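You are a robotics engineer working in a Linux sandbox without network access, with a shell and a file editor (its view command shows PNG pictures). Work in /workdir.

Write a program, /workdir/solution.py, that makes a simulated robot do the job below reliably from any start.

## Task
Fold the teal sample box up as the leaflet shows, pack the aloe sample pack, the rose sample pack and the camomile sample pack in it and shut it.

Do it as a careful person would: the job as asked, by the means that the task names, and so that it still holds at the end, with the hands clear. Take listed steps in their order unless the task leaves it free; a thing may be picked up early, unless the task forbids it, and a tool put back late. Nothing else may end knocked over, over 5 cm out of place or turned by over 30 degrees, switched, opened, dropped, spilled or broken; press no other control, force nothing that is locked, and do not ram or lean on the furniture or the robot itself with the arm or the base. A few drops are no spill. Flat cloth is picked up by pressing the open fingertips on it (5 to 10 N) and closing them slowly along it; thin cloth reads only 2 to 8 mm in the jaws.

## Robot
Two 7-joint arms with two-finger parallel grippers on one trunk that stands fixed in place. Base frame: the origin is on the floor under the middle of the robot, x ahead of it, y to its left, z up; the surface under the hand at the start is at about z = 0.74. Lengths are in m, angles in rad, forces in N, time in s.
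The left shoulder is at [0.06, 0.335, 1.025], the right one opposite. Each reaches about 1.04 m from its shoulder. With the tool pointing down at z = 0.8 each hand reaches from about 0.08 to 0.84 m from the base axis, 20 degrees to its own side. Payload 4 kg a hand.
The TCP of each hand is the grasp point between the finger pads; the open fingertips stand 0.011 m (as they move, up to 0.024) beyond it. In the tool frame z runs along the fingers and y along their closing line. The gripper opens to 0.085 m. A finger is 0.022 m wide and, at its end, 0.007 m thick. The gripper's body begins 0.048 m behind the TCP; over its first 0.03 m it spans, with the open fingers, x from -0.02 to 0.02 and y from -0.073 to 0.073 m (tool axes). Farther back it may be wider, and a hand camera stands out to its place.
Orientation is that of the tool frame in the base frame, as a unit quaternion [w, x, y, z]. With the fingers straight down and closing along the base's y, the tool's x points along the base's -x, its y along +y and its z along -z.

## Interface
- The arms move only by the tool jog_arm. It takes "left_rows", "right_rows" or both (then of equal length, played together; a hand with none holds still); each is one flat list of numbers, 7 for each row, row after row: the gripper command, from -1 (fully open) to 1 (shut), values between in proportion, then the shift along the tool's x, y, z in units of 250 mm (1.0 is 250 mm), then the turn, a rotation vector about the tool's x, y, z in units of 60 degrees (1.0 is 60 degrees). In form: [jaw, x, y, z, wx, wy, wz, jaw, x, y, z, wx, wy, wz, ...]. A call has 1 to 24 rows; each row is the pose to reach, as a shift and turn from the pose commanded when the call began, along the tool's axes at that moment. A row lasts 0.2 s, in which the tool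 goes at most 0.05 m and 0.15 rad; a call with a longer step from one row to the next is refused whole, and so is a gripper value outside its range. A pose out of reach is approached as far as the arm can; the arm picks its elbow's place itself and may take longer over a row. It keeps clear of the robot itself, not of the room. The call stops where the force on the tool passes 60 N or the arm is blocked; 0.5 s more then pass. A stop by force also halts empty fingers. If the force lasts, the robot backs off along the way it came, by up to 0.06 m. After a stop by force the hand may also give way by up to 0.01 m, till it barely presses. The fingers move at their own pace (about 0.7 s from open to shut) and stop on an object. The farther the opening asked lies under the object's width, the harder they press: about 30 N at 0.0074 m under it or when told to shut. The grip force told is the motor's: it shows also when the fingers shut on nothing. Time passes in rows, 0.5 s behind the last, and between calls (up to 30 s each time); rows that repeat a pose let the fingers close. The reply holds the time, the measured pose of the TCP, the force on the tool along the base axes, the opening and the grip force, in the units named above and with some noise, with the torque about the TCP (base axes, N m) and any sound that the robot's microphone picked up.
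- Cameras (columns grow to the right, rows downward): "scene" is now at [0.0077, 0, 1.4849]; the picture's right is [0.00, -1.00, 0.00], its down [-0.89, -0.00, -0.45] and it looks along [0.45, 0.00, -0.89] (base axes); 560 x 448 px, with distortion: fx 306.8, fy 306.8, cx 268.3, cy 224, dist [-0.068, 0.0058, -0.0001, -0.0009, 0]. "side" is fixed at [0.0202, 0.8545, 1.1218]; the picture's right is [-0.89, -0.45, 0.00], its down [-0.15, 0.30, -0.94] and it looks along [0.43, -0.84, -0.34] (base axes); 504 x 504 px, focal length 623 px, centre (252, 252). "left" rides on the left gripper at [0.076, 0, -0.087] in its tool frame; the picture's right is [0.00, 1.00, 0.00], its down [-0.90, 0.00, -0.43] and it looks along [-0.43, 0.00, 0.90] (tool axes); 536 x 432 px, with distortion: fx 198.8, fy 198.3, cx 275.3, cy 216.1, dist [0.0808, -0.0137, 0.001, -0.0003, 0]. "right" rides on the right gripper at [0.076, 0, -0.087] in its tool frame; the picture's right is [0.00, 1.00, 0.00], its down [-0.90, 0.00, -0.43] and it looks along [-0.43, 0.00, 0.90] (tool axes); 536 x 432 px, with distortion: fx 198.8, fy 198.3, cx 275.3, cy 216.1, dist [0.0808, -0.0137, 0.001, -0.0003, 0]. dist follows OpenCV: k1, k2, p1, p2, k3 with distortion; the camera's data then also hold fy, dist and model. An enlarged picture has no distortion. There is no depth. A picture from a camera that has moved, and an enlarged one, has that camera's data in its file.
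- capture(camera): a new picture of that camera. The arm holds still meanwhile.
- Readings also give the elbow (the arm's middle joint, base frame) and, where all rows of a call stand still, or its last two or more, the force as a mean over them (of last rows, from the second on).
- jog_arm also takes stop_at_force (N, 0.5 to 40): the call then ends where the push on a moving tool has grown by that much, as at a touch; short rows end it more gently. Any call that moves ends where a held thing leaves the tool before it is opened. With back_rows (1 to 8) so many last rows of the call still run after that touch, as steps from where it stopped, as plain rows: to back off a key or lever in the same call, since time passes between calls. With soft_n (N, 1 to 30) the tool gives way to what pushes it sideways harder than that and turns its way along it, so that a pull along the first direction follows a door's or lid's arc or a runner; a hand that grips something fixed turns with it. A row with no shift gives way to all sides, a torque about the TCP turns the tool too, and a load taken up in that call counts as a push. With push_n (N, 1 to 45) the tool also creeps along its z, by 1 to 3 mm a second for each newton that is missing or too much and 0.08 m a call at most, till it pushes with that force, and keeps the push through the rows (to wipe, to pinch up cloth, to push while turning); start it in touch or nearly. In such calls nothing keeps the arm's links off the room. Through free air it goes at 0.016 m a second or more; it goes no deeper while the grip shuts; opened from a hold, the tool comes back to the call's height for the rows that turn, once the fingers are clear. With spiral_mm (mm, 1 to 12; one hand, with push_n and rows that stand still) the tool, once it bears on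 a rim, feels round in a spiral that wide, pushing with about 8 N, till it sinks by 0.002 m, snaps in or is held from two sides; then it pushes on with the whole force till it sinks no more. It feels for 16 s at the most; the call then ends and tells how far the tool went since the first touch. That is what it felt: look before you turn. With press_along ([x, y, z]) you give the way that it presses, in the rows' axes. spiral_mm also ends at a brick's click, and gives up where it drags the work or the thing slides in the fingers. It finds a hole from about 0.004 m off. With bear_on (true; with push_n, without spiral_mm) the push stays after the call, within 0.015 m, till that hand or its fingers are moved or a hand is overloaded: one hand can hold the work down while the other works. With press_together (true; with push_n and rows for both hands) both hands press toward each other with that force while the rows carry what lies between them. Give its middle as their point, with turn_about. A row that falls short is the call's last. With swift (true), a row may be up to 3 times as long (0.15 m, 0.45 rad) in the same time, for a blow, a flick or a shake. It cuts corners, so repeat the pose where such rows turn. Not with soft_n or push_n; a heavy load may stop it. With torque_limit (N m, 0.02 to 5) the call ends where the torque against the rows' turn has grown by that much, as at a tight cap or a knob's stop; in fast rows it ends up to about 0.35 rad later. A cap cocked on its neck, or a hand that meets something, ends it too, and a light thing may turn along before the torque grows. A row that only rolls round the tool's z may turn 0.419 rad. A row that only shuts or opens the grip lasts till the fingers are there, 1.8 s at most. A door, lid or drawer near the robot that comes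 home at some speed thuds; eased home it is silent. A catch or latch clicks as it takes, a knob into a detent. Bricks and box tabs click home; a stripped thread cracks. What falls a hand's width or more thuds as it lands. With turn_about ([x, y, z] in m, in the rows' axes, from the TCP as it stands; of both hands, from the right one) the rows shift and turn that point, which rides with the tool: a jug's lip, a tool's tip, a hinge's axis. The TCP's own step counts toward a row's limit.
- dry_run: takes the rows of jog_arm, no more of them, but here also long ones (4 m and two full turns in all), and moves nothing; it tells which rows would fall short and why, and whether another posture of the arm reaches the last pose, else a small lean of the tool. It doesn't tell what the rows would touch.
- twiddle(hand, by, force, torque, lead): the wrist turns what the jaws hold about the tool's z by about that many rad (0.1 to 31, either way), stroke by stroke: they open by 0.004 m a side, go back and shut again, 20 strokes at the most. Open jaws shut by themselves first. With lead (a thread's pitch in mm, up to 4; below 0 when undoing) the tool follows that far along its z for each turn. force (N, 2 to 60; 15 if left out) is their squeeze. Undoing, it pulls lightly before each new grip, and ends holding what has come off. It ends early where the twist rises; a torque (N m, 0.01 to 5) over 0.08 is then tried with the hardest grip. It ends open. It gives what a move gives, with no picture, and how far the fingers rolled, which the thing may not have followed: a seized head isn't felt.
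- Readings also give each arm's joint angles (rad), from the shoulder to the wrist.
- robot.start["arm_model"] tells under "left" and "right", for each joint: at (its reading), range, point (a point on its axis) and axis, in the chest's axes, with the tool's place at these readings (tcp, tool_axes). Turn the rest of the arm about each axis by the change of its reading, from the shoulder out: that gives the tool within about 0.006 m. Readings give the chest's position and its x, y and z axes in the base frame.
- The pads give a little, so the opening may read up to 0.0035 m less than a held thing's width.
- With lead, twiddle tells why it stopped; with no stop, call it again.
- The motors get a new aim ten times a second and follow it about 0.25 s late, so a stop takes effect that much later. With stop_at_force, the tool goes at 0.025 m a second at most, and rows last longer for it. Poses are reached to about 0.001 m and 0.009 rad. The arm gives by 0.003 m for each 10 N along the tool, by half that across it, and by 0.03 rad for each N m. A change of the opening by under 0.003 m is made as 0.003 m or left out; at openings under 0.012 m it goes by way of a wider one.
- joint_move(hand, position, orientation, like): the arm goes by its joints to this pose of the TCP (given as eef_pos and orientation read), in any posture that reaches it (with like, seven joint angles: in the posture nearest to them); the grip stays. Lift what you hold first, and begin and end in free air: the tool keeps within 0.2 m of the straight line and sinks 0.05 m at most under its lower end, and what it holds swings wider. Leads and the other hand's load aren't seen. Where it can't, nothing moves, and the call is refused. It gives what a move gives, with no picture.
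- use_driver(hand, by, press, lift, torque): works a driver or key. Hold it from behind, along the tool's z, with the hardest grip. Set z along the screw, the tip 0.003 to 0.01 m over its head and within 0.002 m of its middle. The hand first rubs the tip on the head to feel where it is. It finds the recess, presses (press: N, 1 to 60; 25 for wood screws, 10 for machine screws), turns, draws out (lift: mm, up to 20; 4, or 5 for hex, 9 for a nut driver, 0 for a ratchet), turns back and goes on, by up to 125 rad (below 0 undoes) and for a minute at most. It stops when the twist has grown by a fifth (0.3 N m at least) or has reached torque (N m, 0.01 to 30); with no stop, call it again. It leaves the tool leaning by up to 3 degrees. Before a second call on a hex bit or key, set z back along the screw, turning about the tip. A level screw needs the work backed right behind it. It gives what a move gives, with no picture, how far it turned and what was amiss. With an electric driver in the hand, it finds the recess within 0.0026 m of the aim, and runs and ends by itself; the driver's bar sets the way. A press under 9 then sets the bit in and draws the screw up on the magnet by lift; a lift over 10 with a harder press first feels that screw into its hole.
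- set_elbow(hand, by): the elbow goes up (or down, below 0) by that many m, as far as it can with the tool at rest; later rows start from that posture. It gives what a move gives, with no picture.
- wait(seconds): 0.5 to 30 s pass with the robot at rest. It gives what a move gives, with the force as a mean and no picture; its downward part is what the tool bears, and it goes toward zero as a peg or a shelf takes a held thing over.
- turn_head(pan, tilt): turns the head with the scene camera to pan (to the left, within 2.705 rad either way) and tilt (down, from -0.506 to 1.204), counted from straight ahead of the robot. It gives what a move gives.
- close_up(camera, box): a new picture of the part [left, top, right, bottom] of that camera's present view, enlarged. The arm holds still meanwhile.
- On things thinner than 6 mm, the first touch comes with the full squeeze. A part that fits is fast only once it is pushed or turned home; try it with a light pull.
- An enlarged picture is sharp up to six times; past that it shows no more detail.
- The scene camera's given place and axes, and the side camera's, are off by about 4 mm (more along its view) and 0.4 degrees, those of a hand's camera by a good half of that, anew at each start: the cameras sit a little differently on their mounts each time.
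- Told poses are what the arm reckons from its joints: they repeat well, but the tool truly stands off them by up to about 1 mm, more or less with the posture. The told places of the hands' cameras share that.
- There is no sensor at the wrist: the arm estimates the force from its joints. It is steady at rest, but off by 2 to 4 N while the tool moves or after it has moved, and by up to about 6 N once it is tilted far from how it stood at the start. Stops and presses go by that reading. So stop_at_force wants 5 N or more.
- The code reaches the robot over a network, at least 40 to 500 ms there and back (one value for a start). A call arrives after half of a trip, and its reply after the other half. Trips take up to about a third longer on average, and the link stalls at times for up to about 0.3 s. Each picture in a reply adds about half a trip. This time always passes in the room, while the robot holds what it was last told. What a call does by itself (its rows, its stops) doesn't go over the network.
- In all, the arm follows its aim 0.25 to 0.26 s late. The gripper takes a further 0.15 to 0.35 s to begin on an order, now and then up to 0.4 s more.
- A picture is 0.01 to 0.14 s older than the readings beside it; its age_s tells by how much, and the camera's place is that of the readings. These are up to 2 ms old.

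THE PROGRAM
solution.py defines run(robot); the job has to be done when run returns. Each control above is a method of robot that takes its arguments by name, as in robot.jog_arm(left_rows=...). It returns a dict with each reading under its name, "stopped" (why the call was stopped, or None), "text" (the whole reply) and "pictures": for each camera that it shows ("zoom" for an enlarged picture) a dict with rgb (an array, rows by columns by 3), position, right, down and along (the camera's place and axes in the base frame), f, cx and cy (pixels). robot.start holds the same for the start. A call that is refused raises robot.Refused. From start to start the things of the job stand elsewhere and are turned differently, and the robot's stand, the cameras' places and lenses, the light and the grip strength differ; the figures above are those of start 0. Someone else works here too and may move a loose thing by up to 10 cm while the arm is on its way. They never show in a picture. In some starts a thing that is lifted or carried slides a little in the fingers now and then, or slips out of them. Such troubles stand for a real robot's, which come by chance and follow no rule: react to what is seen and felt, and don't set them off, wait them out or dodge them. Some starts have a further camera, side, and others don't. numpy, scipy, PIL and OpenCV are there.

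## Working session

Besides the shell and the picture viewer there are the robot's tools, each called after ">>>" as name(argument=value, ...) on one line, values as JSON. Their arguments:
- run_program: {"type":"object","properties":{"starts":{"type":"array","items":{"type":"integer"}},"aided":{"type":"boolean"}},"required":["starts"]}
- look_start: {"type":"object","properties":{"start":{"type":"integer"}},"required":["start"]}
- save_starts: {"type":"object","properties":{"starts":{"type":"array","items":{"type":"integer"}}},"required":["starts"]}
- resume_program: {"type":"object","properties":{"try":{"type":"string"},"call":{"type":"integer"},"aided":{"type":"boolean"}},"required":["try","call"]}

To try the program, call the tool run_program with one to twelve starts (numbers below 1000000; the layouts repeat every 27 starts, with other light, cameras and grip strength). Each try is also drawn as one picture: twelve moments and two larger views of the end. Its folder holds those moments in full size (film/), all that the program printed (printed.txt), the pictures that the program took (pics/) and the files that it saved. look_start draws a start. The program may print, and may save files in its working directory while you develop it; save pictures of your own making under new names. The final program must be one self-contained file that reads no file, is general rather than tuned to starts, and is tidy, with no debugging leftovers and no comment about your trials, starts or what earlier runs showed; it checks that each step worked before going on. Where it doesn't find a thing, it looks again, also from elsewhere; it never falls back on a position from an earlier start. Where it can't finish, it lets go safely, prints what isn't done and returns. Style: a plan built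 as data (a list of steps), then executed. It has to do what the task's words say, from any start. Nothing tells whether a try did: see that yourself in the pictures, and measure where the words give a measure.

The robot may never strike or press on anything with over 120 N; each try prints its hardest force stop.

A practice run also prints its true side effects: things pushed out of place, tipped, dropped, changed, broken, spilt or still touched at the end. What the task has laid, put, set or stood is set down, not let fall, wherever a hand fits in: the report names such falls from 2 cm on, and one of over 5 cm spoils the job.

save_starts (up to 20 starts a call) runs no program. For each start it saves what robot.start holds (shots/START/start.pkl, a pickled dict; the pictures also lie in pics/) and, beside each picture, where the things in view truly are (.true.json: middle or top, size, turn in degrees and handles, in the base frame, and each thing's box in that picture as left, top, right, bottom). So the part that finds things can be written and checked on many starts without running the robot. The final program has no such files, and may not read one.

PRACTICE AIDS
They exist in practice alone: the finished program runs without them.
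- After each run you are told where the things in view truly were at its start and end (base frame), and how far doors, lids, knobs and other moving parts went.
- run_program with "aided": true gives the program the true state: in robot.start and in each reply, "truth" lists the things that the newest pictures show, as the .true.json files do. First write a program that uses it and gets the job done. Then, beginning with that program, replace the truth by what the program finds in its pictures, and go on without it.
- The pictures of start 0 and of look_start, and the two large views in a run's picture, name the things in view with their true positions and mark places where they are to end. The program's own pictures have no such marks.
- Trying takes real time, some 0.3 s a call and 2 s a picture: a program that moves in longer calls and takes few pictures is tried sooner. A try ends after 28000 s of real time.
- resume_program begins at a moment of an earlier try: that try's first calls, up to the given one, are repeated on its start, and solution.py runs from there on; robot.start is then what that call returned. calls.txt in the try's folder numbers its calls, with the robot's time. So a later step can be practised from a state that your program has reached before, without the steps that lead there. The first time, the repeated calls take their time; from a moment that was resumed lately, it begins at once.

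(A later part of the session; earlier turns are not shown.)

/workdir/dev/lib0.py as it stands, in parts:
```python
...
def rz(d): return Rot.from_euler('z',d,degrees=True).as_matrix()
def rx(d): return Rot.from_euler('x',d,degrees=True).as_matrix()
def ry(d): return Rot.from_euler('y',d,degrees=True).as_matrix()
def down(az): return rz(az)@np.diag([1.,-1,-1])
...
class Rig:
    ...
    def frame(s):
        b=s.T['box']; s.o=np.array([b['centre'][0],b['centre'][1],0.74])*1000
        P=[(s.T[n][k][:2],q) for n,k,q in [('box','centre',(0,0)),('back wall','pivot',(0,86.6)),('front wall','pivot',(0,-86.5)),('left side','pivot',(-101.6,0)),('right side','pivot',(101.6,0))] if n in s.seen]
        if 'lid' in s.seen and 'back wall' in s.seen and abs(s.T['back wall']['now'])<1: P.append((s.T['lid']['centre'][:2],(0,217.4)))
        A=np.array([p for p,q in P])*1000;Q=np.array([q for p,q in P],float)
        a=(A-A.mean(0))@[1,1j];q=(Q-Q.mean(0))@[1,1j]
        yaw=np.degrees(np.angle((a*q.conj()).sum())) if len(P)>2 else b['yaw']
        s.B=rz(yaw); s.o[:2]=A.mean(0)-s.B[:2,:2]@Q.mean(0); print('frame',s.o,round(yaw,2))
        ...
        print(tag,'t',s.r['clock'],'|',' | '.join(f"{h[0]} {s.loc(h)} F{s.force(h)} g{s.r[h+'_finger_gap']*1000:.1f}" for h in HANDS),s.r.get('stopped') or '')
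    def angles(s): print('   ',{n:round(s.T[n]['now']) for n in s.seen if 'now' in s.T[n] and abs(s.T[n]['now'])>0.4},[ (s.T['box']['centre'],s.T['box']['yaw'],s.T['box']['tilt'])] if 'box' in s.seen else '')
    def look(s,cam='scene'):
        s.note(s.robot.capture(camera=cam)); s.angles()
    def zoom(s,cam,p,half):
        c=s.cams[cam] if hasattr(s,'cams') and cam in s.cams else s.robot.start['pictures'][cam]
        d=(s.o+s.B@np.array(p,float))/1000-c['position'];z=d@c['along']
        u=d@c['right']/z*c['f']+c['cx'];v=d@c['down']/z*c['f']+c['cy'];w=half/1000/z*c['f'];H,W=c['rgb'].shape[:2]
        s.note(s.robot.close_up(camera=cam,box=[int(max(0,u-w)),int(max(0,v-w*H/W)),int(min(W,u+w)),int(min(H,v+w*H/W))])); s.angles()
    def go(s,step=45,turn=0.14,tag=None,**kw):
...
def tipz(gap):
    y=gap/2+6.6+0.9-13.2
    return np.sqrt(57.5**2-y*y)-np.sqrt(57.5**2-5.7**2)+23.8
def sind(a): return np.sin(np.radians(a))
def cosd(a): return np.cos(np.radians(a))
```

>>> run_program(starts=[26], aided=true)

```text
start 26: the program ran to its end; ended at 130 s after 50 calls; force stops 0; side effects: sample box is still touched; picture: runs/007_start26/film.png
truly, at the start (base frame, m): teal sample box middle [0.484, 0.105, 0.741], turned 2.0 degrees; aloe sample pack middle [0.409, -0.161, 0.752], turned -88.0 degrees; teal sample box inside top [0.484, 0.107, 0.743], turned 2.0 degrees; rose sample pack middle [0.492, -0.164, 0.752], turned -82.0 degrees; camomile sample pack middle [0.632, -0.136, 0.752], turned -95.0 degrees; teal sample box inner wall middle [0.488, -0.061, 0.741], turned to -0.0 degrees (shut 90.0, open 0.0); teal sample box wall top middle [0.488, -0.034, 0.741], turned to -0.0 degrees (shut 90.0, open 0.0); teal sample box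 back wall middle [0.481, 0.216, 0.741], turned to -0.0 degrees (shut 90.0, open 0.0); teal sample box right back ear middle [0.606, 0.219, 0.741], turned to 0.0 degrees (shut 90.0, open 0.0); teal sample box front wall middle [0.487, -0.006, 0.741], turned to -0.0 degrees (shut 90.0, open 0.0); teal sample box right side middle [0.61, 0.109, 0.741], turned to 0.0 degrees (shut 90.0, open 0.0); teal sample box lid middle [0.478, 0.322, 0.741], turned to 0.0 degrees (shut 90.0, open 0.0); teal sample box right front ear middle [0.613, -0.004, 0.741], turned to -0.0 degrees (shut 90.0, open 0.0); teal sample box left back ear middle [0.355, 0.212, 0.741], turned to 0.0 degrees (shut 90.0, open 0.0); teal sample box right lid wing middle [0.593, 0.329, 0.741], turned to 0.0 degrees (shut 90.0, open 0.0); teal sample box left side middle [0.358, 0.102, 0.741], turned to 0.0 degrees (shut 90.0, open 0.0)
truly, at the end (base frame, m): teal sample box middle [0.491, 0.104, 0.741], turned 1.0 degrees; aloe sample pack middle [0.409, -0.161, 0.752], turned -88.0 degrees; teal sample box inside top [0.491, 0.106, 0.743], turned 1.0 degrees; rose sample pack middle [0.492, -0.164, 0.752], turned -82.0 degrees; camomile sample pack middle [0.632, -0.136, 0.752], turned -95.0 degrees; teal sample box right side middle [0.617, 0.105, 0.742], turned to 1.2 degrees (shut 90.0, open 0.0); teal sample box left side middle [0.365, 0.102, 0.744], turned to 5.5 degrees (shut 90.0, open 0.0); teal sample box right back ear middle [0.616, 0.216, 0.742], turned to 0.0 degrees (shut 90.0, open 0.0); teal sample box back wall middle [0.49, 0.215, 0.742], turned to 0.0 degrees (shut 90.0, open 0.0); teal sample box left front ear middle [0.366, -0.01, 0.744], turned to -0.2 degrees (shut 90.0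, open 0.0); teal sample box left back ear middle [0.364, 0.213, 0.744], turned to -0.2 degrees (shut 90.0, open 0.0); teal sample box right front ear middle [0.618, -0.007, 0.742], turned to 0.0 degrees (shut 90.0, open 0.0); teal sample box front wall middle [0.492, -0.007, 0.742], turned to 0.5 degrees (shut 90.0, open 0.0); teal sample box wall top middle [0.493, -0.035, 0.742], turned to -0.0 degrees (shut 90.0, open 0.0); teal sample box right lid wing middle [0.605, 0.326, 0.742], turned to 0.6 degrees (shut 90.0, open 0.0); teal sample box lid middle [0.489, 0.321, 0.742], turned to -0.0 degrees (shut 90.0, open 0.0)
truly, parts that move: teal sample box inner wall turns from 90 (shut) to 0 (open) degrees: -0 at the start, -0 to -0 on the way, -0 at the end; teal sample box wall top turns from 90 (shut) to 0 (open) degrees: -0 at the start, -0 to -0 on the way, -0 at the end; teal sample box back wall turns from 90 (shut) to 0 (open) degrees: -0 at the start, -0 to 1 on the way, 0 at the end; teal sample box right back ear turns from 90 (shut) to 0 (open) degrees: 0 at the start, 0 to 0 on the way, 0 at the end; teal sample box front wall turns from 90 (shut) to 0 (open) degrees: -0 at the start, -0 to 0.7 on the way, 0.5 at the end; teal sample box right side turns from 90 (shut) to 0 (open) degrees: 0 at the start, 0 to 3.4 on the way, 1.2 at the end; teal sample box lid turns from 90 (shut) to 0 (open) degrees: 0 at the start, 0 to 0 on the way, -0 at the end; teal sample box right front ear turns from 90 (shut) to 0 (open) degrees: -0 at the start, -0 to -0 on the way, 0 at the end
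t side': 1} [([0.488, 0.104, 0.744], 1.0, 1)]
20 t 19.9 | l [94.4 -1.9 27.3] F[-3.   3.  27.6] g0.0 | r [-102.9   -0.5   26.2] F[-6.3 -0.7 -2.1] g85.2 
    {'left side': 6, 'right side': 2, 'back wall': 1} [([0.488, 0.104, 0.745], 1.0, 2)]
30 t 21.8 | l [95.4 -2.  27.5] F[-1.3  2.9 27.4] g0.0 | r [-101.2   -0.    33.8] F[-9.3 -3.1 -0.9] g85.6 
    {'left side': 9, 'right side': 3, 'front wall': 0, 'back wall': 1} [([0.489, 0.104, 0.747], 1.0, 3)]
45 t 23.9 | l [96.5 -1.7 27.6] F[ 1.2  1.4 24.8] g0.0 | r [-96.1   0.9  44.7] F[-11.8  -1.6  -0.4] g85.6 
    {'right side': 1, 'left side': 6, 'front wall': 0, 'right lid wing': 1} [([0.491, 0.104, 0.741], 1.0, 0)]
90 t 33.7 | l [90.4 29.8 26.8] F[-7.4  3.2 26.8] g0.0 | r [-61.    0.1  43. ] F[-1.3  0.4 -0.8] g85.2 
    {'right side': 1, 'left side': 6, 'front wall': 0, 'right lid wing': 1} [([0.488, 0.105, 0.741], 1.0, 0)]
    {'left side': 6, 'right side': 1, 'front wall': 0, 'right lid wing': 1} [([0.488, 0.105, 0.741], 1.0, 0)]
    {'left side': 6, 'right side': 1, 'front wall': 0, 'right lid wing': 1} [([0.489, 0.104, 0.741], 1.0, 0)]
90 t 50.3 | l [91.8 29.2 26.7] F[-5.2  2.1 25.9] g0.0 | r [-60.9  -0.3  38.1] F[-0.8  0.5  0.2] g85.2 
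    {'right side': 1, 'left side': 6, 'front wall': 0, 'right lid wing': 1} [([0.49, 0.104, 0.741], 1.0, 0)]
    {'left side': 6, 'right side': 1, 'front wall': 0, 'right lid wing': 1} [([0.49, 0.104, 0.741], 1.0, 0)]
120 t 77.1 | l [92.7 28.6 26.9] F[-3.6  1.4 25. ] g0.0 | r [-44.4  -0.7  43.7] F[-0.2 -0.8  1.7] g85.2 
    {'right side': 1, 'left side': 6, 'front wall': 0, 'right lid wing': 1} [([0.49, 0.104, 0.741], 1.0, 0)]
    {'right side': 1, 'left side': 6, 'front wall': 0, 'right lid wing': 1} [([0.49, 0.104, 0.741], 1.0, 0)]
150 t 85.4 | l [92.9 28.5 26.9] F[-3.2  1.2 25.1] g0.0 | r [-41.1  -1.5  34.1] F[-0.7 -0.7  0.4] g85.2 
    {'right side': 1, 'left side': 6, 'front wall': 0, 'right lid wing': 1} [([0.49, 0.104, 0.741], 1.0, 0)]
    {'right side': 1, 'left side': 6, 'front wall': 0, 'right lid wing': 1} [([0.491, 0.104, 0.741], 1.0, 0)]
180 t 94.7 | l [93.2 28.4 26.8] F[-2.9  1.1 24.8] g0.0 | r [-37.6  -2.8  30.6] F[-1.5  0.1 -0.1] g85.2 
    {'right side': 1, 'left side': 6, 'front wall': 0, 'right lid wing': 1} [([0.491, 0.104, 0.741], 1.0, 0)]
    {'right side': 1, 'left side': 6, 'front wall': 0, 'right lid wing': 1} [([0.491, 0.104, 0.741], 1.0, 0)]
    {'right side': 1, 'left side': 6, 'front wall': 0, 'right lid wing': 1} [([0.491, 0.104, 0.741], 1.0, 0)]
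```

```bash
cd /workdir; head -12 runs/007_start26/printed.txt
```

```text
frame [483.7 105.1 740. ] 1.57
push t 12.4 | l [92.8 -1.4 26.7] F[-5.5  3.7 28.2] g0.0 | r [-105.7    0.3   12.5] F[-7.9 -0.3  1.8] g85.2 
3 t 13.4 | l [93.  -1.6 26.7] F[-5.   3.5 28. ] g0.0 | r [-105.4    0.3   13.1] F[-6.9 -0.9  0.6] g85.2 
    {'left side': 1} [([0.487, 0.104, 0.741], 1.0, 0)]
6 t 14.9 | l [93.3 -1.7 26.7] F[-4.6  3.4 27.8] g0.0 | r [-104.8   -0.    15.8] F[-5.9 -1.1 -1.1] g85.2 
    {'left side': 4} [([0.487, 0.104, 0.742], 1.0, 0)]
10 t 16.4 | l [93.7 -1.8 27. ] F[-4.2  3.2 27.8] g0.0 | r [-104.2   -0.1   18.6] F[-5.6 -1.7 -1.4] g85.2 
    {'left side': 6} [([0.487, 0.104, 0.742], 1.0, 0)]
15 t 18.1 | l [94.  -1.9 27.1] F[-3.6  3.3 27.8] g0.0 | r [-103.9   -0.3   22.5] F[-6.2  0.1 -2.2] g85.2 
    {'left side': 6, 'right side': 1} [([0.488, 0.104, 0.744], 1.0, 1)]
20 t 19.9 | l [94.4 -1.9 27.3] F[-3.   3.  27.6] g0.0 | r [-102.9   -0.5   26.2] F[-6.3 -0.7 -2.1] g85.2 
    {'left side': 6, 'right side': 2, 'back wall': 1} [([0.488, 0.104, 0.745], 1.0, 2)]
```

View /workdir/runs/007_start26/film.png

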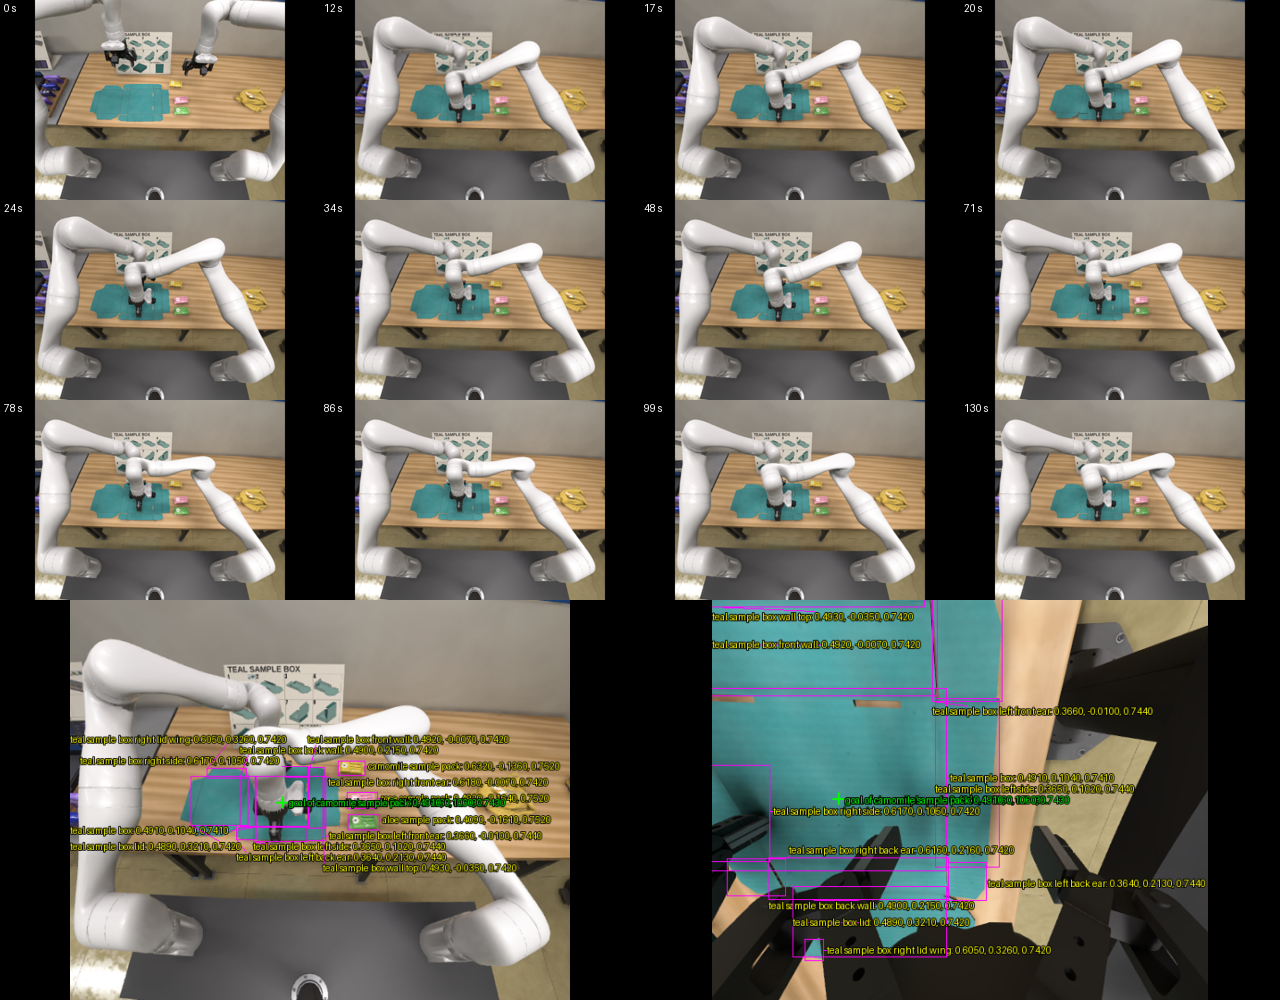

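```bash
cd /workdir; cat > dev/e1.py <<'E'
def run(robot):
    g=Rig(robot); g.frame()
    RL=rx(-35)@down(-90)
    g.go(left=[((-60,90,200),RL,0)],right=[((-125,-60,200),down(-90),85)])
    g.go(left=[((-85,80,40),RL,0)]); g.go(left=[((-85,80,12),RL,0)],step=5,tag='hold')
    tilt=2.5
    RR=ry(-tilt)@down(-90)
    off=RR@np.array([0,42.5,tipz(85)])
    def W(x,z): return (np.array([x,-25,z])-off,RR,85)
    g.go(right=[W(-156,30),W(-156,5)],step=20)
    d=7
    g.go(right=[W(-156,-.5),W(-156,-.5),W(-150.5+d,-.5),W(-150.5+d,-.5)],step=3,tag='push')
    for a in (6,10,15,20,30,45):
        g.go(right=[W(-101.6-49*cosd(a)+d,49*sind(a)-.5)],step=4,tag=a); g.look()
    g.go(right=[W(-120,35),W(-103,30)],step=6,tag=90); g.look()
    g.go(right=[W(-150,25)],step=10); g.look(); robot.wait(seconds=10); g.look()
    g.go(right=[W(-103,25)],step=6,tag=90); robot.wait(seconds=20); g.look()
    g.go(right=[W(-150,25)],step=10); g.look()
    g.go(left=[((-85,80,40),RL,0),((-30,80,40),RL,0)]); g.go(left=[((-30,80,12),RL,0)],step=5)
    for A in (120,150):
        x,z=-101.6-33*cosd(A)-1.5,1.5+33*sind(A)+1
        g.go(right=[W(-103,30),W(x,z)],step=6,tag=A); g.look()
        g.go(right=[W(-103,55),W(-150,55)],step=10); g.look()
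        g.go(right=[W(-150,30)],step=10)
    g.go(right=[W(-103,35),W(-75,20),W(-65,6)],step=6,tag=180); g.look()
    g.go(right=[W(-103,55),W(-150,55)],step=10); g.look();robot.wait(seconds=30); g.look()
E
sed -i "s/,\[ (s.T\['box'\]\['centre'\],s.T\['box'\]\['yaw'\],s.T\['box'\]\['tilt'\])\] if 'box' in s.seen else ''/,*((s.B.T@(np.array(s.T['box']['centre'])*1000-s.o),s.T['box']['yaw'],s.T['box']['tilt']) if 'box' in s.seen else ())/; s/abs(s.T\[n\]\['now'\])>0.4/abs(s.T[n]['now'])>1.5/" dev/lib0.py; cat dev/lib0.py dev/e1.py > solution.py
```

```text
(no output)
```

>>> run_program(starts=[26], aided=true)

```text
start 26: the program ran to its end; ended at 128 s after 46 calls; force stops 0; side effects: sample box is still touched; picture: runs/008_start26/film.png
truly, at the start (base frame, m): teal sample box middle [0.484, 0.105, 0.741], turned 2.0 degrees; aloe sample pack middle [0.409, -0.161, 0.752], turned -88.0 degrees; teal sample box inside top [0.484, 0.107, 0.743], turned 2.0 degrees; rose sample pack middle [0.492, -0.164, 0.752], turned -82.0 degrees; camomile sample pack middle [0.632, -0.136, 0.752], turned -95.0 degrees; teal sample box inner wall middle [0.488, -0.061, 0.741], turned to -0.0 degrees (shut 90.0, open 0.0); teal sample box wall top middle [0.488, -0.034, 0.741], turned to -0.0 degrees (shut 90.0, open 0.0); teal sample box back wall middle [0.481, 0.216, 0.741], turned to -0.0 degrees (shut 90.0, open 0.0); teal sample box right back ear middle [0.606, 0.219, 0.741], turned to 0.0 degrees (shut 90.0, open 0.0); teal sample box front wall middle [0.487, -0.006, 0.741], turned to -0.0 degrees (shut 90.0, open 0.0); teal sample box right side middle [0.61, 0.109, 0.741], turned to 0.0 degrees (shut 90.0, open 0.0); teal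 sample box lid middle [0.478, 0.322, 0.741], turned to 0.0 degrees (shut 90.0, open 0.0); teal sample box right front ear middle [0.613, -0.004, 0.741], turned to -0.0 degrees (shut 90.0, open 0.0); teal sample box left back ear middle [0.355, 0.212, 0.741], turned to 0.0 degrees (shut 90.0, open 0.0); teal sample box right lid wing middle [0.593, 0.329, 0.741], turned to 0.0 degrees (shut 90.0, open 0.0); teal sample box left side middle [0.358, 0.102, 0.741], turned to 0.0 degrees (shut 90.0, open 0.0)
truly, at the end (base frame, m): teal sample box middle [0.487, 0.106, 0.741], turned 2.0 degrees; aloe sample pack middle [0.409, -0.161, 0.752], turned -88.0 degrees; teal sample box inside top [0.487, 0.108, 0.743], turned 2.0 degrees; rose sample pack middle [0.492, -0.164, 0.752], turned -82.0 degrees; camomile sample pack middle [0.632, -0.136, 0.752], turned -95.0 degrees; teal sample box back wall middle [0.482, 0.218, 0.741], turned to 0.0 degrees (shut 90.0, open 0.0); teal sample box left side middle [0.361, 0.101, 0.742], turned to 0.0 degrees (shut 90.0, open 0.0); teal sample box left back ear middle [0.356, 0.212, 0.742], turned to 0.1 degrees (shut 90.0, open 0.0); teal sample box left front ear middle [0.366, -0.011, 0.742], turned to -0.0 degrees (shut 90.0, open 0.0); teal sample box lid middle [0.478, 0.323, 0.742], turned to -0.0 degrees (shut 90.0, open 0.0); teal sample box right back ear middle [0.608, 0.222, 0.742], turned to 0.0 degrees (shut 90.0, open 0.0); teal sample box left lid wing middle [0.362, 0.322, 0.742], turned to 0.0 degrees (shut 90.0, open 0.0); teal sample box front wall middle [0.492, -0.005, 0.742], turned to -0.0 degrees (shut 90.0, open 0.0); teal sample box right side middle [0.613, 0.112, 0.742], turned to 0.0 degrees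 (shut 90.0, open 0.0); teal sample box wall top middle [0.493, -0.033, 0.742], turned to -0.0 degrees (shut 90.0, open 0.0); teal sample box inner wall middle [0.494, -0.06, 0.742], turned to -0.0 degrees (shut 90.0, open 0.0)
truly, parts that move: teal sample box inner wall turns from 90 (shut) to 0 (open) degrees: -0 at the start, -0 to -0 on the way, -0 at the end; teal sample box wall top turns from 90 (shut) to 0 (open) degrees: -0 at the start, -0 to -0 on the way, -0 at the end; teal sample box back wall turns from 90 (shut) to 0 (open) degrees: -0 at the start, -0 to -0 on the way, 0 at the end; teal sample box right back ear turns from 90 (shut) to 0 (open) degrees: 0 at the start, 0 to 0 on the way, 0 at the end; teal sample box front wall turns from 90 (shut) to 0 (open) degrees: -0 at the start, -0 to -0 on the way, -0 at the end; teal sample box right side turns from 90 (shut) to 0 (open) degrees: 0 at the start, 0 to 0 on the way, 0 at the end; teal sample box lid turns from 90 (shut) to 0 (open) degrees: 0 at the start, 0 to 0 on the way, -0 at the end; teal sample box right front ear turns from 90 (shut) to 0 (open) degrees: -0 at the start, -0 to -0 on the way, -0 at the end
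frame [483.7 105.1 740. ] 1.57
hold t 8.5 | l [-84.5  79.9  28.4] F[ 0.1 -2.5 46.6] g0.0 | r [-125.6  -60.3  199.8] F[-0.3 -1.  -0.7] g85.2 
push t 14.3 | l [-84.2  79.9  28.4] F[ 0.7 -2.4 46.3] g0.0 | r [-107.   -24.7   12.4] F[-7.8 -1.3  2.9] g85.6 
6 t 15.6 | l [-84.1  79.8  28.4] F[ 1.  -2.5 46.3] g0.0 | r [-106.2  -25.1   15.8] F[-6.  -0.1 -0.3] g85.2 
    {'left side': 4} [1.4 1.9 1. ] 3.0 0
10 t 17.1 | l [-83.8  79.8  28.4] F[ 1.4 -2.7 46.3] g0.0 | r [-105.1  -25.4   18.4] F[-6.5 -0.3 -1.4] g85.2 
    {'left side': 7} [2.4 1.8 1. ] 3.0 0
15 t 18.8 | l [-83.6  79.7  28.4] F[ 1.7 -2.9 46.4] g0.0 | r [-100.1  -24.9   24.7] F[-0.7  0.3  0.1] g85.2 
    {} [2.4 1.8 1. ] 3.0 0
20 t 20.6 | l [-83.6  79.7  28.4] F[ 1.7 -2.9 46.4] g0.0 | r [-98.8 -25.4  29.5] F[-0.6 -1.4 -0.1] g85.2 
    {} [2.4 1.8 1. ] 3.0 0
30 t 22.6 | l [-83.6  79.7  28.4] F[ 1.8 -2.9 46.5] g0.0 | r [-95.7 -25.   37.3] F[-0.1 -0.5 -0.4] g85.2 
    {} [2.4 1.8 1. ] 3.0 0
45 t 24.7 | l [-83.6  79.7  28.4] F[ 1.8 -3.1 46.3] g0.0 | r [-87.2 -25.6  46.7] F[-0.7 -1.7 -0.7] g85.2 
    {} [2.4 1.8 1. ] 3.0 0
90 t 27.0 | l [-83.6  79.7  28.4] F[ 1.9 -3.  46.2] g0.0 | r [-60.9 -25.3  43.1] F[-0.8 -0.5  0.5] g85.2 
    {} [2.4 1.8 1. ] 3.0 0
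    {} [2.4 1.8 1. ] 3.0 0
    {} [2.4 1.8 1. ] 3.0 0
90 t 43.5 | l [-83.6  79.7  28.4] F[ 1.8 -3.  46.1] g0.0 | r [-61.1 -25.4  37.7] F[-1.  -0.5  0.3] g85.2 
    {} [2.4 1.8 1. ] 3.0 0
    {} [2.4 1.8 1. ] 3.0 0
120 t 73.8 | l [-29.5  80.7  28.4] F[-3.  -0.1 40.7] g0.0 | r [-45.6 -25.2  44.1] F[-1.1 -1.3  1.2] g85.2 
    {} [2.4 1.8 1. ] 3.0 0
    {} [2.4 1.8 1. ] 3.0 0
150 t 83.1 | l [-29.2  80.4  28.4] F[-2.4 -0.9 40.4] g0.0 | r [-34.5 -25.8  32. ] F[0.3 0.5 0.6] g85.2 
    {} [2.4 1.8 1. ] 3.0 0
    {} [2.4 1.8 1. ] 3.0 0
180 t 92.1 | l [-28.7  80.1  28.1] F[-1.9 -1.3 40.4] g0.0 | r [-34.9 -25.6  32.5] F[-0.2 -0.3  0.9] g85.2 
    {} [3.4 1.8 1. ] 3.0 0
    {} [3.4 1.8 1. ] 3.0 0
    {} [3.4 0.8 1. ] 2.0 0
```

```bash
cd /workdir; cat > dev/e1.py <<'E'
def run(robot):
    g=Rig(robot); g.frame()
    RL=rx(-35)@down(-90)
    g.go(left=[((-20,90,200),RL,0)],right=[((-185,-60,200),down(-90),85)])
    g.go(left=[((-30,80,40),RL,0)]); g.go(left=[((-30,80,24),RL,0)],step=5,tag='hold')
    g.go(left=[((-105,80,24),RL,0)],step=8,tag='drag'); g.look(); g.frame()
    g.go(left=[((-30,80,40),RL,0)]); g.go(left=[((-30,80,18),RL,0)],step=5,tag='hold')
    tilt=25
    RR=ry(-tilt)@down(-90)
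    off=RR@np.array([0,42.5,tipz(85)])
    def W(x,z): return (np.array([x,-25,z])-off,RR,85)
    g.go(right=[W(-160,30),W(-160,-15)],step=20)
    def P(A): return W(-101.6-33*cosd(A)-1.5*sind(A),1.5+33*sind(A)-1.5*cosd(A))
    def arc(a,b): return [P(x) for x in np.linspace(a,b,int(abs(a-b)/10)+2)]
    g.go(right=[P(-25)],step=8)
    for A in (10,20,30,45,60):
        g.go(right=arc(-25,A)+[P(A)]*2,step=8,tag=A); g.look()
        g.go(right=arc(A,-25),step=8); g.look()
    g.go(right=arc(-25,45),step=8)
    RR=down(-90);off=RR@np.array([0,42.5,tipz(85)])
    for A,w in ((90,0),(90,20),(120,0),(150,0),(170,0)):
        g.go(right=arc(30,A)+[P(A)]*2,step=8,tag=A); g.look()
        if w: robot.wait(seconds=w)
        g.go(right=arc(A,80)+[W(-150,30)],step=8); g.look()
    robot.wait(seconds=30); g.look()
    robot.wait(seconds=30); g.look()
E
cat dev/lib0.py dev/e1.py > solution.py
```

```text
(no output)
```

>>> run_program(starts=[26], aided=true)

```text
start 26: the program ran to its end; ended at 175 s after 55 calls; force stops 0; side effects: sample box is still touched; picture: runs/009_start26/film.png
truly, at the start (base frame, m): teal sample box middle [0.484, 0.105, 0.741], turned 2.0 degrees; aloe sample pack middle [0.409, -0.161, 0.752], turned -88.0 degrees; teal sample box inside top [0.484, 0.107, 0.743], turned 2.0 degrees; rose sample pack middle [0.492, -0.164, 0.752], turned -82.0 degrees; camomile sample pack middle [0.632, -0.136, 0.752], turned -95.0 degrees; teal sample box inner wall middle [0.488, -0.061, 0.741], turned to -0.0 degrees (shut 90.0, open 0.0); teal sample box wall top middle [0.488, -0.034, 0.741], turned to -0.0 degrees (shut 90.0, open 0.0); teal sample box back wall middle [0.481, 0.216, 0.741], turned to -0.0 degrees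 (shut 90.0, open 0.0); teal sample box right back ear middle [0.606, 0.219, 0.741], turned to 0.0 degrees (shut 90.0, open 0.0); teal sample box front wall middle [0.487, -0.006, 0.741], turned to -0.0 degrees (shut 90.0, open 0.0); teal sample box right side middle [0.61, 0.109, 0.741], turned to 0.0 degrees (shut 90.0, open 0.0); teal sample box lid middle [0.478, 0.322, 0.741], turned to 0.0 degrees (shut 90.0, open 0.0); teal sample box right front ear middle [0.613, -0.004, 0.741], turned to -0.0 degrees (shut 90.0, open 0.0); teal sample box left back ear middle [0.355, 0.212, 0.741], turned to 0.0 degrees (shut 90.0, open 0.0); teal sample box right lid wing middle [0.593, 0.329, 0.741], turned to 0.0 degrees (shut 90.0, open 0.0); teal sample box left side middle [0.358, 0.102, 0.741], turned to 0.0 degrees (shut 90.0, open 0.0)
truly, at the end (base frame, m): teal sample box middle [0.431, 0.104, 0.741], turned 5.0 degrees; aloe sample pack middle [0.409, -0.161, 0.752], turned -88.0 degrees; teal sample box inside top [0.43, 0.106, 0.743], turned 5.0 degrees; rose sample pack middle [0.492, -0.164, 0.752], turned -82.0 degrees; camomile sample pack middle [0.632, -0.136, 0.752], turned -95.0 degrees; teal sample box left side middle [0.325, 0.095, 0.766], turned to 80.7 degrees (shut 90.0, open 0.0); teal sample box back wall middle [0.421, 0.215, 0.741], turned to 0.0 degrees (shut 90.0, open 0.0); teal sample box left back ear middle [0.312, 0.205, 0.765], turned to -9.5 degrees (shut 90.0, open 0.0); teal sample box left front ear middle [0.33, -0.017, 0.765], turned to -9.5 degrees (shut 90.0, open 0.0); teal sample box lid middle [0.412, 0.321, 0.742], turned to -0.0 degrees (shut 90.0, open 0.0); teal sample box front wall middle [0.44, -0.007, 0.742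], turned to -0.0 degrees (shut 90.0, open 0.0); teal sample box right back ear middle [0.547, 0.226, 0.742], turned to 1.3 degrees (shut 90.0, open 0.0); teal sample box left lid wing middle [0.296, 0.314, 0.742], turned to 0.0 degrees (shut 90.0, open 0.0); teal sample box wall top middle [0.443, -0.034, 0.742], turned to 0.0 degrees (shut 90.0, open 0.0); teal sample box right side middle [0.556, 0.115, 0.742], turned to 0.0 degrees (shut 90.0, open 0.0); teal sample box inner wall middle [0.445, -0.062, 0.742], turned to -0.0 degrees (shut 90.0, open 0.0)
truly, parts that move: teal sample box inner wall turns from 90 (shut) to 0 (open) degrees: -0 at the start, -0 to -0 on the way, -0 at the end; teal sample box wall top turns from 90 (shut) to 0 (open) degrees: -0 at the start, -0 to -0 on the way, 0 at the end; teal sample box back wall turns from 90 (shut) to 0 (open) degrees: -0 at the start, -0 to 1.7 on the way, 0 at the end; teal sample box right back ear turns from 90 (shut) to 0 (open) degrees: 0 at the start, 0 to 1.6 on the way, 1.3 at the end; teal sample box front wall turns from 90 (shut) to 0 (open) degrees: -0 at the start, -0 to -0 on the way, -0 at the end; teal sample box right side turns from 90 (shut) to 0 (open) degrees: 0 at the start, 0 to 0 on the way, 0 at the end; teal sample box lid turns from 90 (shut) to 0 (open) degrees: 0 at the start, 0 to 0 on the way, -0 at the end; teal sample box right front ear turns from 90 (shut) to 0 (open) degrees: -0 at the start, -0 to -0 on the way, -0 at the end
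rag t 9.4 | l [-100.    80.7   28.8] F[ 7.3 -2.8 13.5] g0.0 | r [-185.1  -60.1  199.8] F[-0.1  0.1 -0.4] g85.2 
    {} [-57.7  -0.5   1. ] 2.0 0
frame [425.6 102.8 740. ] 2.27
hold t 12.9 | l [-29.9  80.1  28.4] F[-0.1 -1.7 29.7] g0.0 | r [-128.1  -58.   200.1] F[-0.3  0.2 -0.3] g85.2 
10 t 19.9 | l [-26.9  81.2  28.8] F[ 1.7 -1.1 31.3] g0.0 | r [-102.6  -25.6   30.4] F[-5.3 -1.8 -4.9] g85.2 
    {'left side': 17, 'back wall': 2, 'right back ear': 2} [4.5 2.  4. ] 4.0 2
    {'left side': 4} [4.5 2.  1. ] 4.0 0
20 t 25.2 | l [-26.6  80.9  28.5] F[ 2.  -1.7 30.5] g0.0 | r [-101.1  -26.1   36.2] F[-3.2 -1.5 -4.5] g85.2 
    {'left side': 24} [5.5 2.  2. ] 4.0 0
    {'left side': 10} [5.5 2.  1. ] 4.0 0
30 t 30.8 | l [-26.3  80.8  28.3] F[ 2.2 -2.1 30.3] g0.0 | r [-98.1 -25.4  43.2] F[-4.  -1.2 -3.9] g85.2 
    {'left side': 33} [5.5 2.  1. ] 4.0 0
    {'left side': 13} [5.5 2.  1. ] 4.0 0
45 t 37.1 | l [-26.3  80.7  28.3] F[ 2.3 -2.3 30.2] g0.0 | r [-94.4 -25.4  50.5] F[-4.8 -1.7 -2.9] g85.2 
    {'left side': 42} [5.5 2.  1. ] 4.0 0
    {'left side': 19} [5.5 2.  1. ] 4.0 0
60 t 43.9 | l [-26.4  80.5  28.3] F[ 2.3 -2.5 30.2] g0.0 | r [-87.3 -25.1  56.8] F[-6.3 -1.9 -0.7] g85.2 
    {'left side': 53} [5.5 2.  1. ] 4.0 0
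    {'left side': 25} [5.5 2.  1. ] 4.0 0
90 t 53.8 | l [-26.4  80.4  28.3] F[ 2.3 -2.8 30.2] g0.0 | r [-62.4 -24.7  46.8] F[-4.7  0.5  3.9] g85.2 
    {'left side': 80} [5.5 2.  1. ] 4.0 0
    {'left side': 41} [5.5 2.  1. ] 4.0 0
90 t 60.6 | l [-26.5  80.3  28.3] F[ 2.2 -2.9 30.1] g0.0 | r [-61.9 -25.1  46. ] F[-3.7 -0.3 -0.3] g85.2 
    {'left side': 81} [5.5 2.  1. ] 5.0 0
    {'left side': 46} [5.4 1.  1. ] 5.0 0
120 t 88.9 | l [-26.8  79.9  28.3] F[ 2.2 -3.2 30. ] g0.0 | r [-45.3 -24.5  43.9] F[-3.8  0.2  3. ] g85.6 
    {'left side': 105} [5.4 1.  1. ] 5.0 0
    {'left side': 55} [5.4 1.  1. ] 5.0 0
150 t 97.5 | l [-26.9  80.   28.3] F[ 2.2 -3.  29.9] g0.0 | r [-32.  -24.4  33.3] F[-3.   0.5  6.8] g85.2 
    {'left side': 135} [5.4 1.  1. ] 5.0 0
    {'left side': 72} [5.4 1.  1. ] 5.0 0
170 t 107.3 | l [-27.   80.   28.3] F[ 2.1 -3.  29.7] g0.0 | r [-28.5 -24.3  28.7] F[-6.2 -1.8 18.6] g85.6 
    {'left side': 145, 'left back ear': -22, 'left front ear': -22} [5.4 1.  1. ] 5.0 0
    {'left side': 81, 'left back ear': -10, 'left front ear': -10} [5.4 1.  1. ] 5.0 0
    {'left side': 81, 'left back ear': -10, 'left front ear': -10} [5.4 1.  1. ] 5.0 0
    {'left side': 81, 'left back ear': -10, 'left front ear': -10} [5.4 1.  1. ] 5.0 0
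```

```bash
cd /workdir
cat > dev/e1.py <<'E'
def pry(g,h,hinge,uaz,L,camside,A=35,press=12,sq=10,tilt0=2.2,inset=4):
    U=rz(uaz)   # local x = outward
    gap=L+inset+5
    def W(t,z,gp,gg=None):
        R=U@ry(t)@down(camside*90)
        gg=gg or gp
        piv=U@ry(t)@np.array([-gg/2-(6.5 if t<0 else 0),0,-tipz(gg)])
        p=np.array([*hinge,3+z])+U@np.array([-inset+(gap-gg)/2-(6.5 if t<0 else 0),0,0])
        return (p-piv,R,gp)
    g.go(**{h:[W(tilt0,100,gap),W(tilt0,10,gap)]})
    g.go(**{h:[W(tilt0,-press,gap)]*2},step=5,tag='down')
    gc=L+inset
    g.go(**{h:[W(tilt0,-press,gc-sq+5,gap)]*3},tag='shut')
    for a0,a1 in ((0,A/2),(A/2,A)):
        g.go(**{h:[W(-t,-press,gc-sq+5,gc) for t in np.linspace(a0,a1,4)]},tag='roll'); g.zoom('side',(*hinge,30),90)
    g.go(**{h:[W(-A,-press,gap+15,gc)]*3+[W(-A,30,gap+15,gc),W(0,100,gap+15,gc)]},tag='open'); g.look(); g.frame()
def run(robot):
    g=Rig(robot); g.frame()
    g.go(left=[((0,330,250),down(-180),85)],right=[((-125,-60,200),down(-90),85)])
    pry(g,'right',(-101.6,0),180,49,1)
    pry(g,'right',(101.6,0),0,49,-1,press=16,sq=14)
    pry(g,'right',(0,-142.1),-90,47,1)
    g.go(right=[((0,-200,200),down(0),85)])
    pry(g,'left',(0,298.8),90,40,1)
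    pry(g,'left',(97,230),0,40.5,-1,A=45)
    pry(g,'left',(-97,230),180,40.5,1,A=55)
E
cat dev/lib0.py dev/e1.py > solution.py
```

```text
(no output)
```

>>> run_program(starts=[26], aided=true)

```text
start 26: the program ran to its end; ended at 95 s after 56 calls; force stops 0; side effects: none; picture: runs/010_start26/film.png
truly, at the start (base frame, m): teal sample box middle [0.484, 0.105, 0.741], turned 2.0 degrees; aloe sample pack middle [0.409, -0.161, 0.752], turned -88.0 degrees; teal sample box inside top [0.484, 0.107, 0.743], turned 2.0 degrees; rose sample pack middle [0.492, -0.164, 0.752], turned -82.0 degrees; camomile sample pack middle [0.632, -0.136, 0.752], turned -95.0 degrees; teal sample box inner wall middle [0.488, -0.061, 0.741], turned to -0.0 degrees (shut 90.0, open 0.0); teal sample box wall top middle [0.488, -0.034, 0.741], turned to -0.0 degrees (shut 90.0, open 0.0); teal sample box back wall middle [0.481, 0.216, 0.741], turned to -0.0 degrees (shut 90.0, open 0.0); teal sample box right back ear middle [0.606, 0.219, 0.741], turned to 0.0 degrees (shut 90.0, open 0.0); teal sample box front wall middle [0.487, -0.006, 0.741], turned to -0.0 degrees (shut 90.0, open 0.0); teal sample box right side middle [0.61, 0.109, 0.741], turned to 0.0 degrees (shut 90.0, open 0.0); teal sample box lid middle [0.478, 0.322, 0.741], turned to 0.0 degrees (shut 90.0, open 0.0); teal sample box right front ear middle [0.613, -0.004, 0.741], turned to -0.0 degrees (shut 90.0, open 0.0); teal sample box left back ear middle [0.355, 0.212, 0.741], turned to 0.0 degrees (shut 90.0, open 0.0); teal sample box right lid wing middle [0.593, 0.329, 0.741], turned to 0.0 degrees (shut 90.0, open 0.0); teal sample box left side middle [0.358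, 0.102, 0.741], turned to 0.0 degrees (shut 90.0, open 0.0)
truly, at the end (base frame, m): teal sample box middle [0.486, 0.105, 0.742], turned 2.0 degrees; aloe sample pack middle [0.409, -0.161, 0.752], turned -88.0 degrees; teal sample box inside top [0.486, 0.107, 0.743], turned 2.0 degrees; rose sample pack middle [0.492, -0.164, 0.752], turned -82.0 degrees; camomile sample pack middle [0.632, -0.136, 0.752], turned -95.0 degrees; teal sample box left lid wing middle [0.361, 0.32, 0.744], turned to 8.2 degrees (shut 90.0, open 0.0); teal sample box left back ear middle [0.355, 0.21, 0.742], turned to 0.0 degrees (shut 90.0, open 0.0); teal sample box lid middle [0.477, 0.322, 0.741], turned to 0.0 degrees (shut 90.0, open 0.0); teal sample box lid flap middle [0.472, 0.423, 0.743], turned to 4.7 degrees (shut 90.0, open 0.0); teal sample box back wall middle [0.481, 0.216, 0.742], turned to -0.0 degrees (shut 90.0, open 0.0); teal sample box left side middle [0.36, 0.1, 0.742], turned to 0.0 degrees (shut 90.0, open 0.0); teal sample box right lid wing middle [0.593, 0.33, 0.742], turned to 0.5 degrees (shut 90.0, open 0.0); teal sample box right back ear middle [0.607, 0.221, 0.742], turned to 0.0 degrees (shut 90.0, open 0.0); teal sample box left front ear middle [0.365, -0.013, 0.742], turned to 0.0 degrees (shut 90.0, open 0.0); teal sample box right side middle [0.612, 0.11, 0.742], turned to 0.0 degrees (shut 90.0, open 0.0); teal sample box front wall middle [0.491, -0.006, 0.742], turned to 0.0 degrees (shut 90.0, open 0.0)
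truly, parts that move: teal sample box inner wall turns from 90 (shut) to 0 (open) degrees: -0 at the start, -0 to -0 on the way, -0 at the end; teal sample box wall top turns from 90 (shut) to 0 (open) degrees: -0 at the start, -0 to -0 on the way, -0 at the end; teal sample box back wall turns from 90 (shut) to 0 (open) degrees: -0 at the start, -0 to -0 on the way, -0 at the end; teal sample box right back ear turns from 90 (shut) to 0 (open) degrees: 0 at the start, 0 to 0 on the way, 0 at the end; teal sample box front wall turns from 90 (shut) to 0 (open) degrees: -0 at the start, -0 to -0 on the way, 0 at the end; teal sample box right side turns from 90 (shut) to 0 (open) degrees: 0 at the start, 0 to 0 on the way, 0 at the end; teal sample box lid turns from 90 (shut) to 0 (open) degrees: 0 at the start, 0 to 0 on the way, 0 at the end; teal sample box right front ear turns from 90 (shut) to 0 (open) degrees: -0 at the start, -0 to -0 on the way, 0 at the end
  2. ] 2.0 0
   >> ['stopped in row 4 (left hand): the held thing left the tool; the commanded pose is now the measured one']
roll t 56.1 | l [  1.  302.9  26.7] F[-0.9  3.3  3.6] g39.6 | r [-192.2   -9.8  290.4] F[-1.6 -0.2  1.1] g85.2 stopped in row 4 (left hand): the held thing left the tool; the commanded pose is now the measured one
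    {'lid flap': 5} [0.6 7.3 2. ] 2.0 0
open t 59.2 | l [  0.1 318.9 124. ] F[ 0.4 -0.2  0.1] g64.4 | r [-192.1   -9.7  290.6] F[-1.1 -0.6 -0.6] g85.2 
    {'lid flap': 5} [0.3 0.3 2. ] 2.0 0
frame [479.6 106.1 740. ] 2.3
down t 65.3 | l [119.6 229.4  22.3] F[-5.5  0.3 20.7] g51.2 | r [-192.6   -9.6  290.6] F[-1.1  0.3 -0.3] g85.2 
shut t 67.1 | l [120.1 229.2  23.6] F[-4.8  1.2 23.8] g42.0 | r [-192.7   -9.7  290.6] F[-1.2  0.2 -0.2] g85.2 
   >> ['stopped in row 4 (left hand): the held thing left the tool; the commanded pose is now the measured one']
roll t 69.3 | l [109.6 229.4  23.4] F[0.6 0.3 4.2] g40.4 | r [-192.1   -9.6  290.4] F[-1.3  0.5 -0.4] g85.2 stopped in row 4 (left hand): the held thing left the tool; the commanded pose is now the measured one
    {'lid flap': 5} [10.4  1.4  2. ] 2.0 0
roll t 71.7 | l [ 94.6 229.3  28.1] F[ 1.5 -0.4  7.8] g39.6 | r [-192.2   -9.6  290.4] F[-0.7  0.  -0.2] g85.2 
    {'lid flap': 5} [ 8.3 -0.5  2. ] 2.0 0
open t 77.1 | l [117.8 230.3 123.3] F[ 0.1  0.3 -0.2] g64.8 | r [-192.1   -9.5  290.5] F[-1.1 -0.3 -1.2] g85.2 
    {'lid flap': 5} [ 0.3 -1.2  2. ] 3.0 0
frame [480.4 105.3 740. ] 3.19
down t 82.1 | l [-118.   230.1   21.8] F[-2.2  0.7 33.3] g52.0 | r [-193.2   -6.1  290.6] F[-1.5 -0.4  0. ] g85.2 
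shut t 83.9 | l [-117.3  230.1   23.3] F[-2.5  0.2 35. ] g42.8 | r [-193.3   -6.1  290.4] F[-1.8 -0.3 -0.1] g85.2 
   >> ['stopped in row 7 (left hand): the held thing left the tool; the commanded pose is now the measured one']
roll t 86.9 | l [-103.7  229.6   25.9] F[-0.9 -1.3  3.6] g40.0 | r [-192.9   -5.7  290.2] F[-2.4  0.   0.5] g85.2 stopped in row 7 (left hand): the held thing left the tool; the commanded pose is now the measured one
    {'left lid wing': 8, 'lid flap': 5} [-4.4 -0.1  2. ] 3.0 0
roll t 89.7 | l [-88.7 230.3  32.6] F[-5.6 -0.4 16.6] g38.0 | r [-193.1   -5.9  290.4] F[-2.3  0.1  0.2] g85.2 
    {'left lid wing': 8, 'lid flap': 5} [-2.3  0.8  2. ] 3.0 0
open t 94.6 | l [-117.5  230.3  124.3] F[ 0.1 -0.3  0.7] g64.4 | r [-192.8   -5.8  290.2] F[-1.9  0.1  0.1] g85.2 
    {'left lid wing': 8, 'lid flap': 5} [ 5.6 -0.6  2. ] 2.0 0
frame [486.  104.8 740. ] 2.4
```

```bash
cd /workdir; head -20 $(ls -d runs/* | tail -1)/printed.txt
```

```text
frame [483.7 105.1 740. ] 1.57
down t 7.0 | l [ -0.1 329.5 250.4] F[ 0.5 -1.3  0. ] g85.2 | r [-126.3   -0.1   20.3] F[-2.2 -6.5 21.6] g60.0 
shut t 8.8 | l [ -0.2 329.5 250.4] F[ 0.5 -1.3 -0.1] g85.2 | r [-127.     0.6   22.2] F[-2.6 -6.6 24.3] g50.4 
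   >> ['stopped in row 4 (right hand): the held thing left the tool; the commanded pose is now the measured one']
roll t 11.6 | l [ -0.  329.6 250.1] F[ 1.1 -1.3 -0.1] g85.2 | r [-119.     1.1   23.4] F[-1.9 -1.4  2.3] g49.2 stopped in row 4 (right hand): the held thing left the tool; the commanded pose is now the measured one
    {} [-10.7   0.2   1. ] 1.0 0
roll t 13.4 | l [  0.1 329.7 250.2] F[ 1.1 -1.4 -0.2] g85.2 | r [-117.    -0.3   23.5] F[0.1 1.1 3.9] g49.2 
    {} [-9.7  0.2  1. ] 1.0 0
open t 17.1 | l [  0.1 329.6 250.1] F[ 1.2 -0.5 -0.2] g85.2 | r [-166.8   -0.5  107. ] F[-2.1 -0.3  0.3] g73.2 
    {} [-3.6  1.   2. ] 2.0 0
frame [479.7 105.7 740. ] 2.09
down t 21.6 | l [  7.  329.  250.2] F[ 1.2 -1.   0. ] g85.2 | r [ 14.8  -1.3 140.4] F[-0.4 -1.2  0. ] g58.4 
shut t 23.5 | l [  7.  329.  250.2] F[ 1.3 -1.  -0.1] g85.2 | r [ 14.7  -1.1 140.5] F[-0.6 -1.1  0. ] g44.4 
roll t 25.1 | l [  6.9 328.9 250.1] F[ 1.2 -1.   0. ] g85.2 | r [  3.3  -1.1 148.6] F[-1.  -0.9 -0.7] g44.4 
    {} [0.3 0.3 2. ] 2.0 0
roll t 27.2 | l [  7.  328.9 250.1] F[ 1.2 -1.   0. ] g85.2 | r [ -8.1  -1.1 151.4] F[-2.7 -0.1 -1.1] g44.4 
    {} [0.3 0.3 2. ] 2.0 0
open t 31.1 | l [  7.  328.9 250.3] F[ 1.1 -0.3 -0.9] g85.2 | r [-26.4  -0.  251.6] F[ 0.2 -0.5  1.5] g73.2 
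    {} [0.3 0.3 2. ] 2.0 0
frame [479.6 105.6 740. ] 2.06
```

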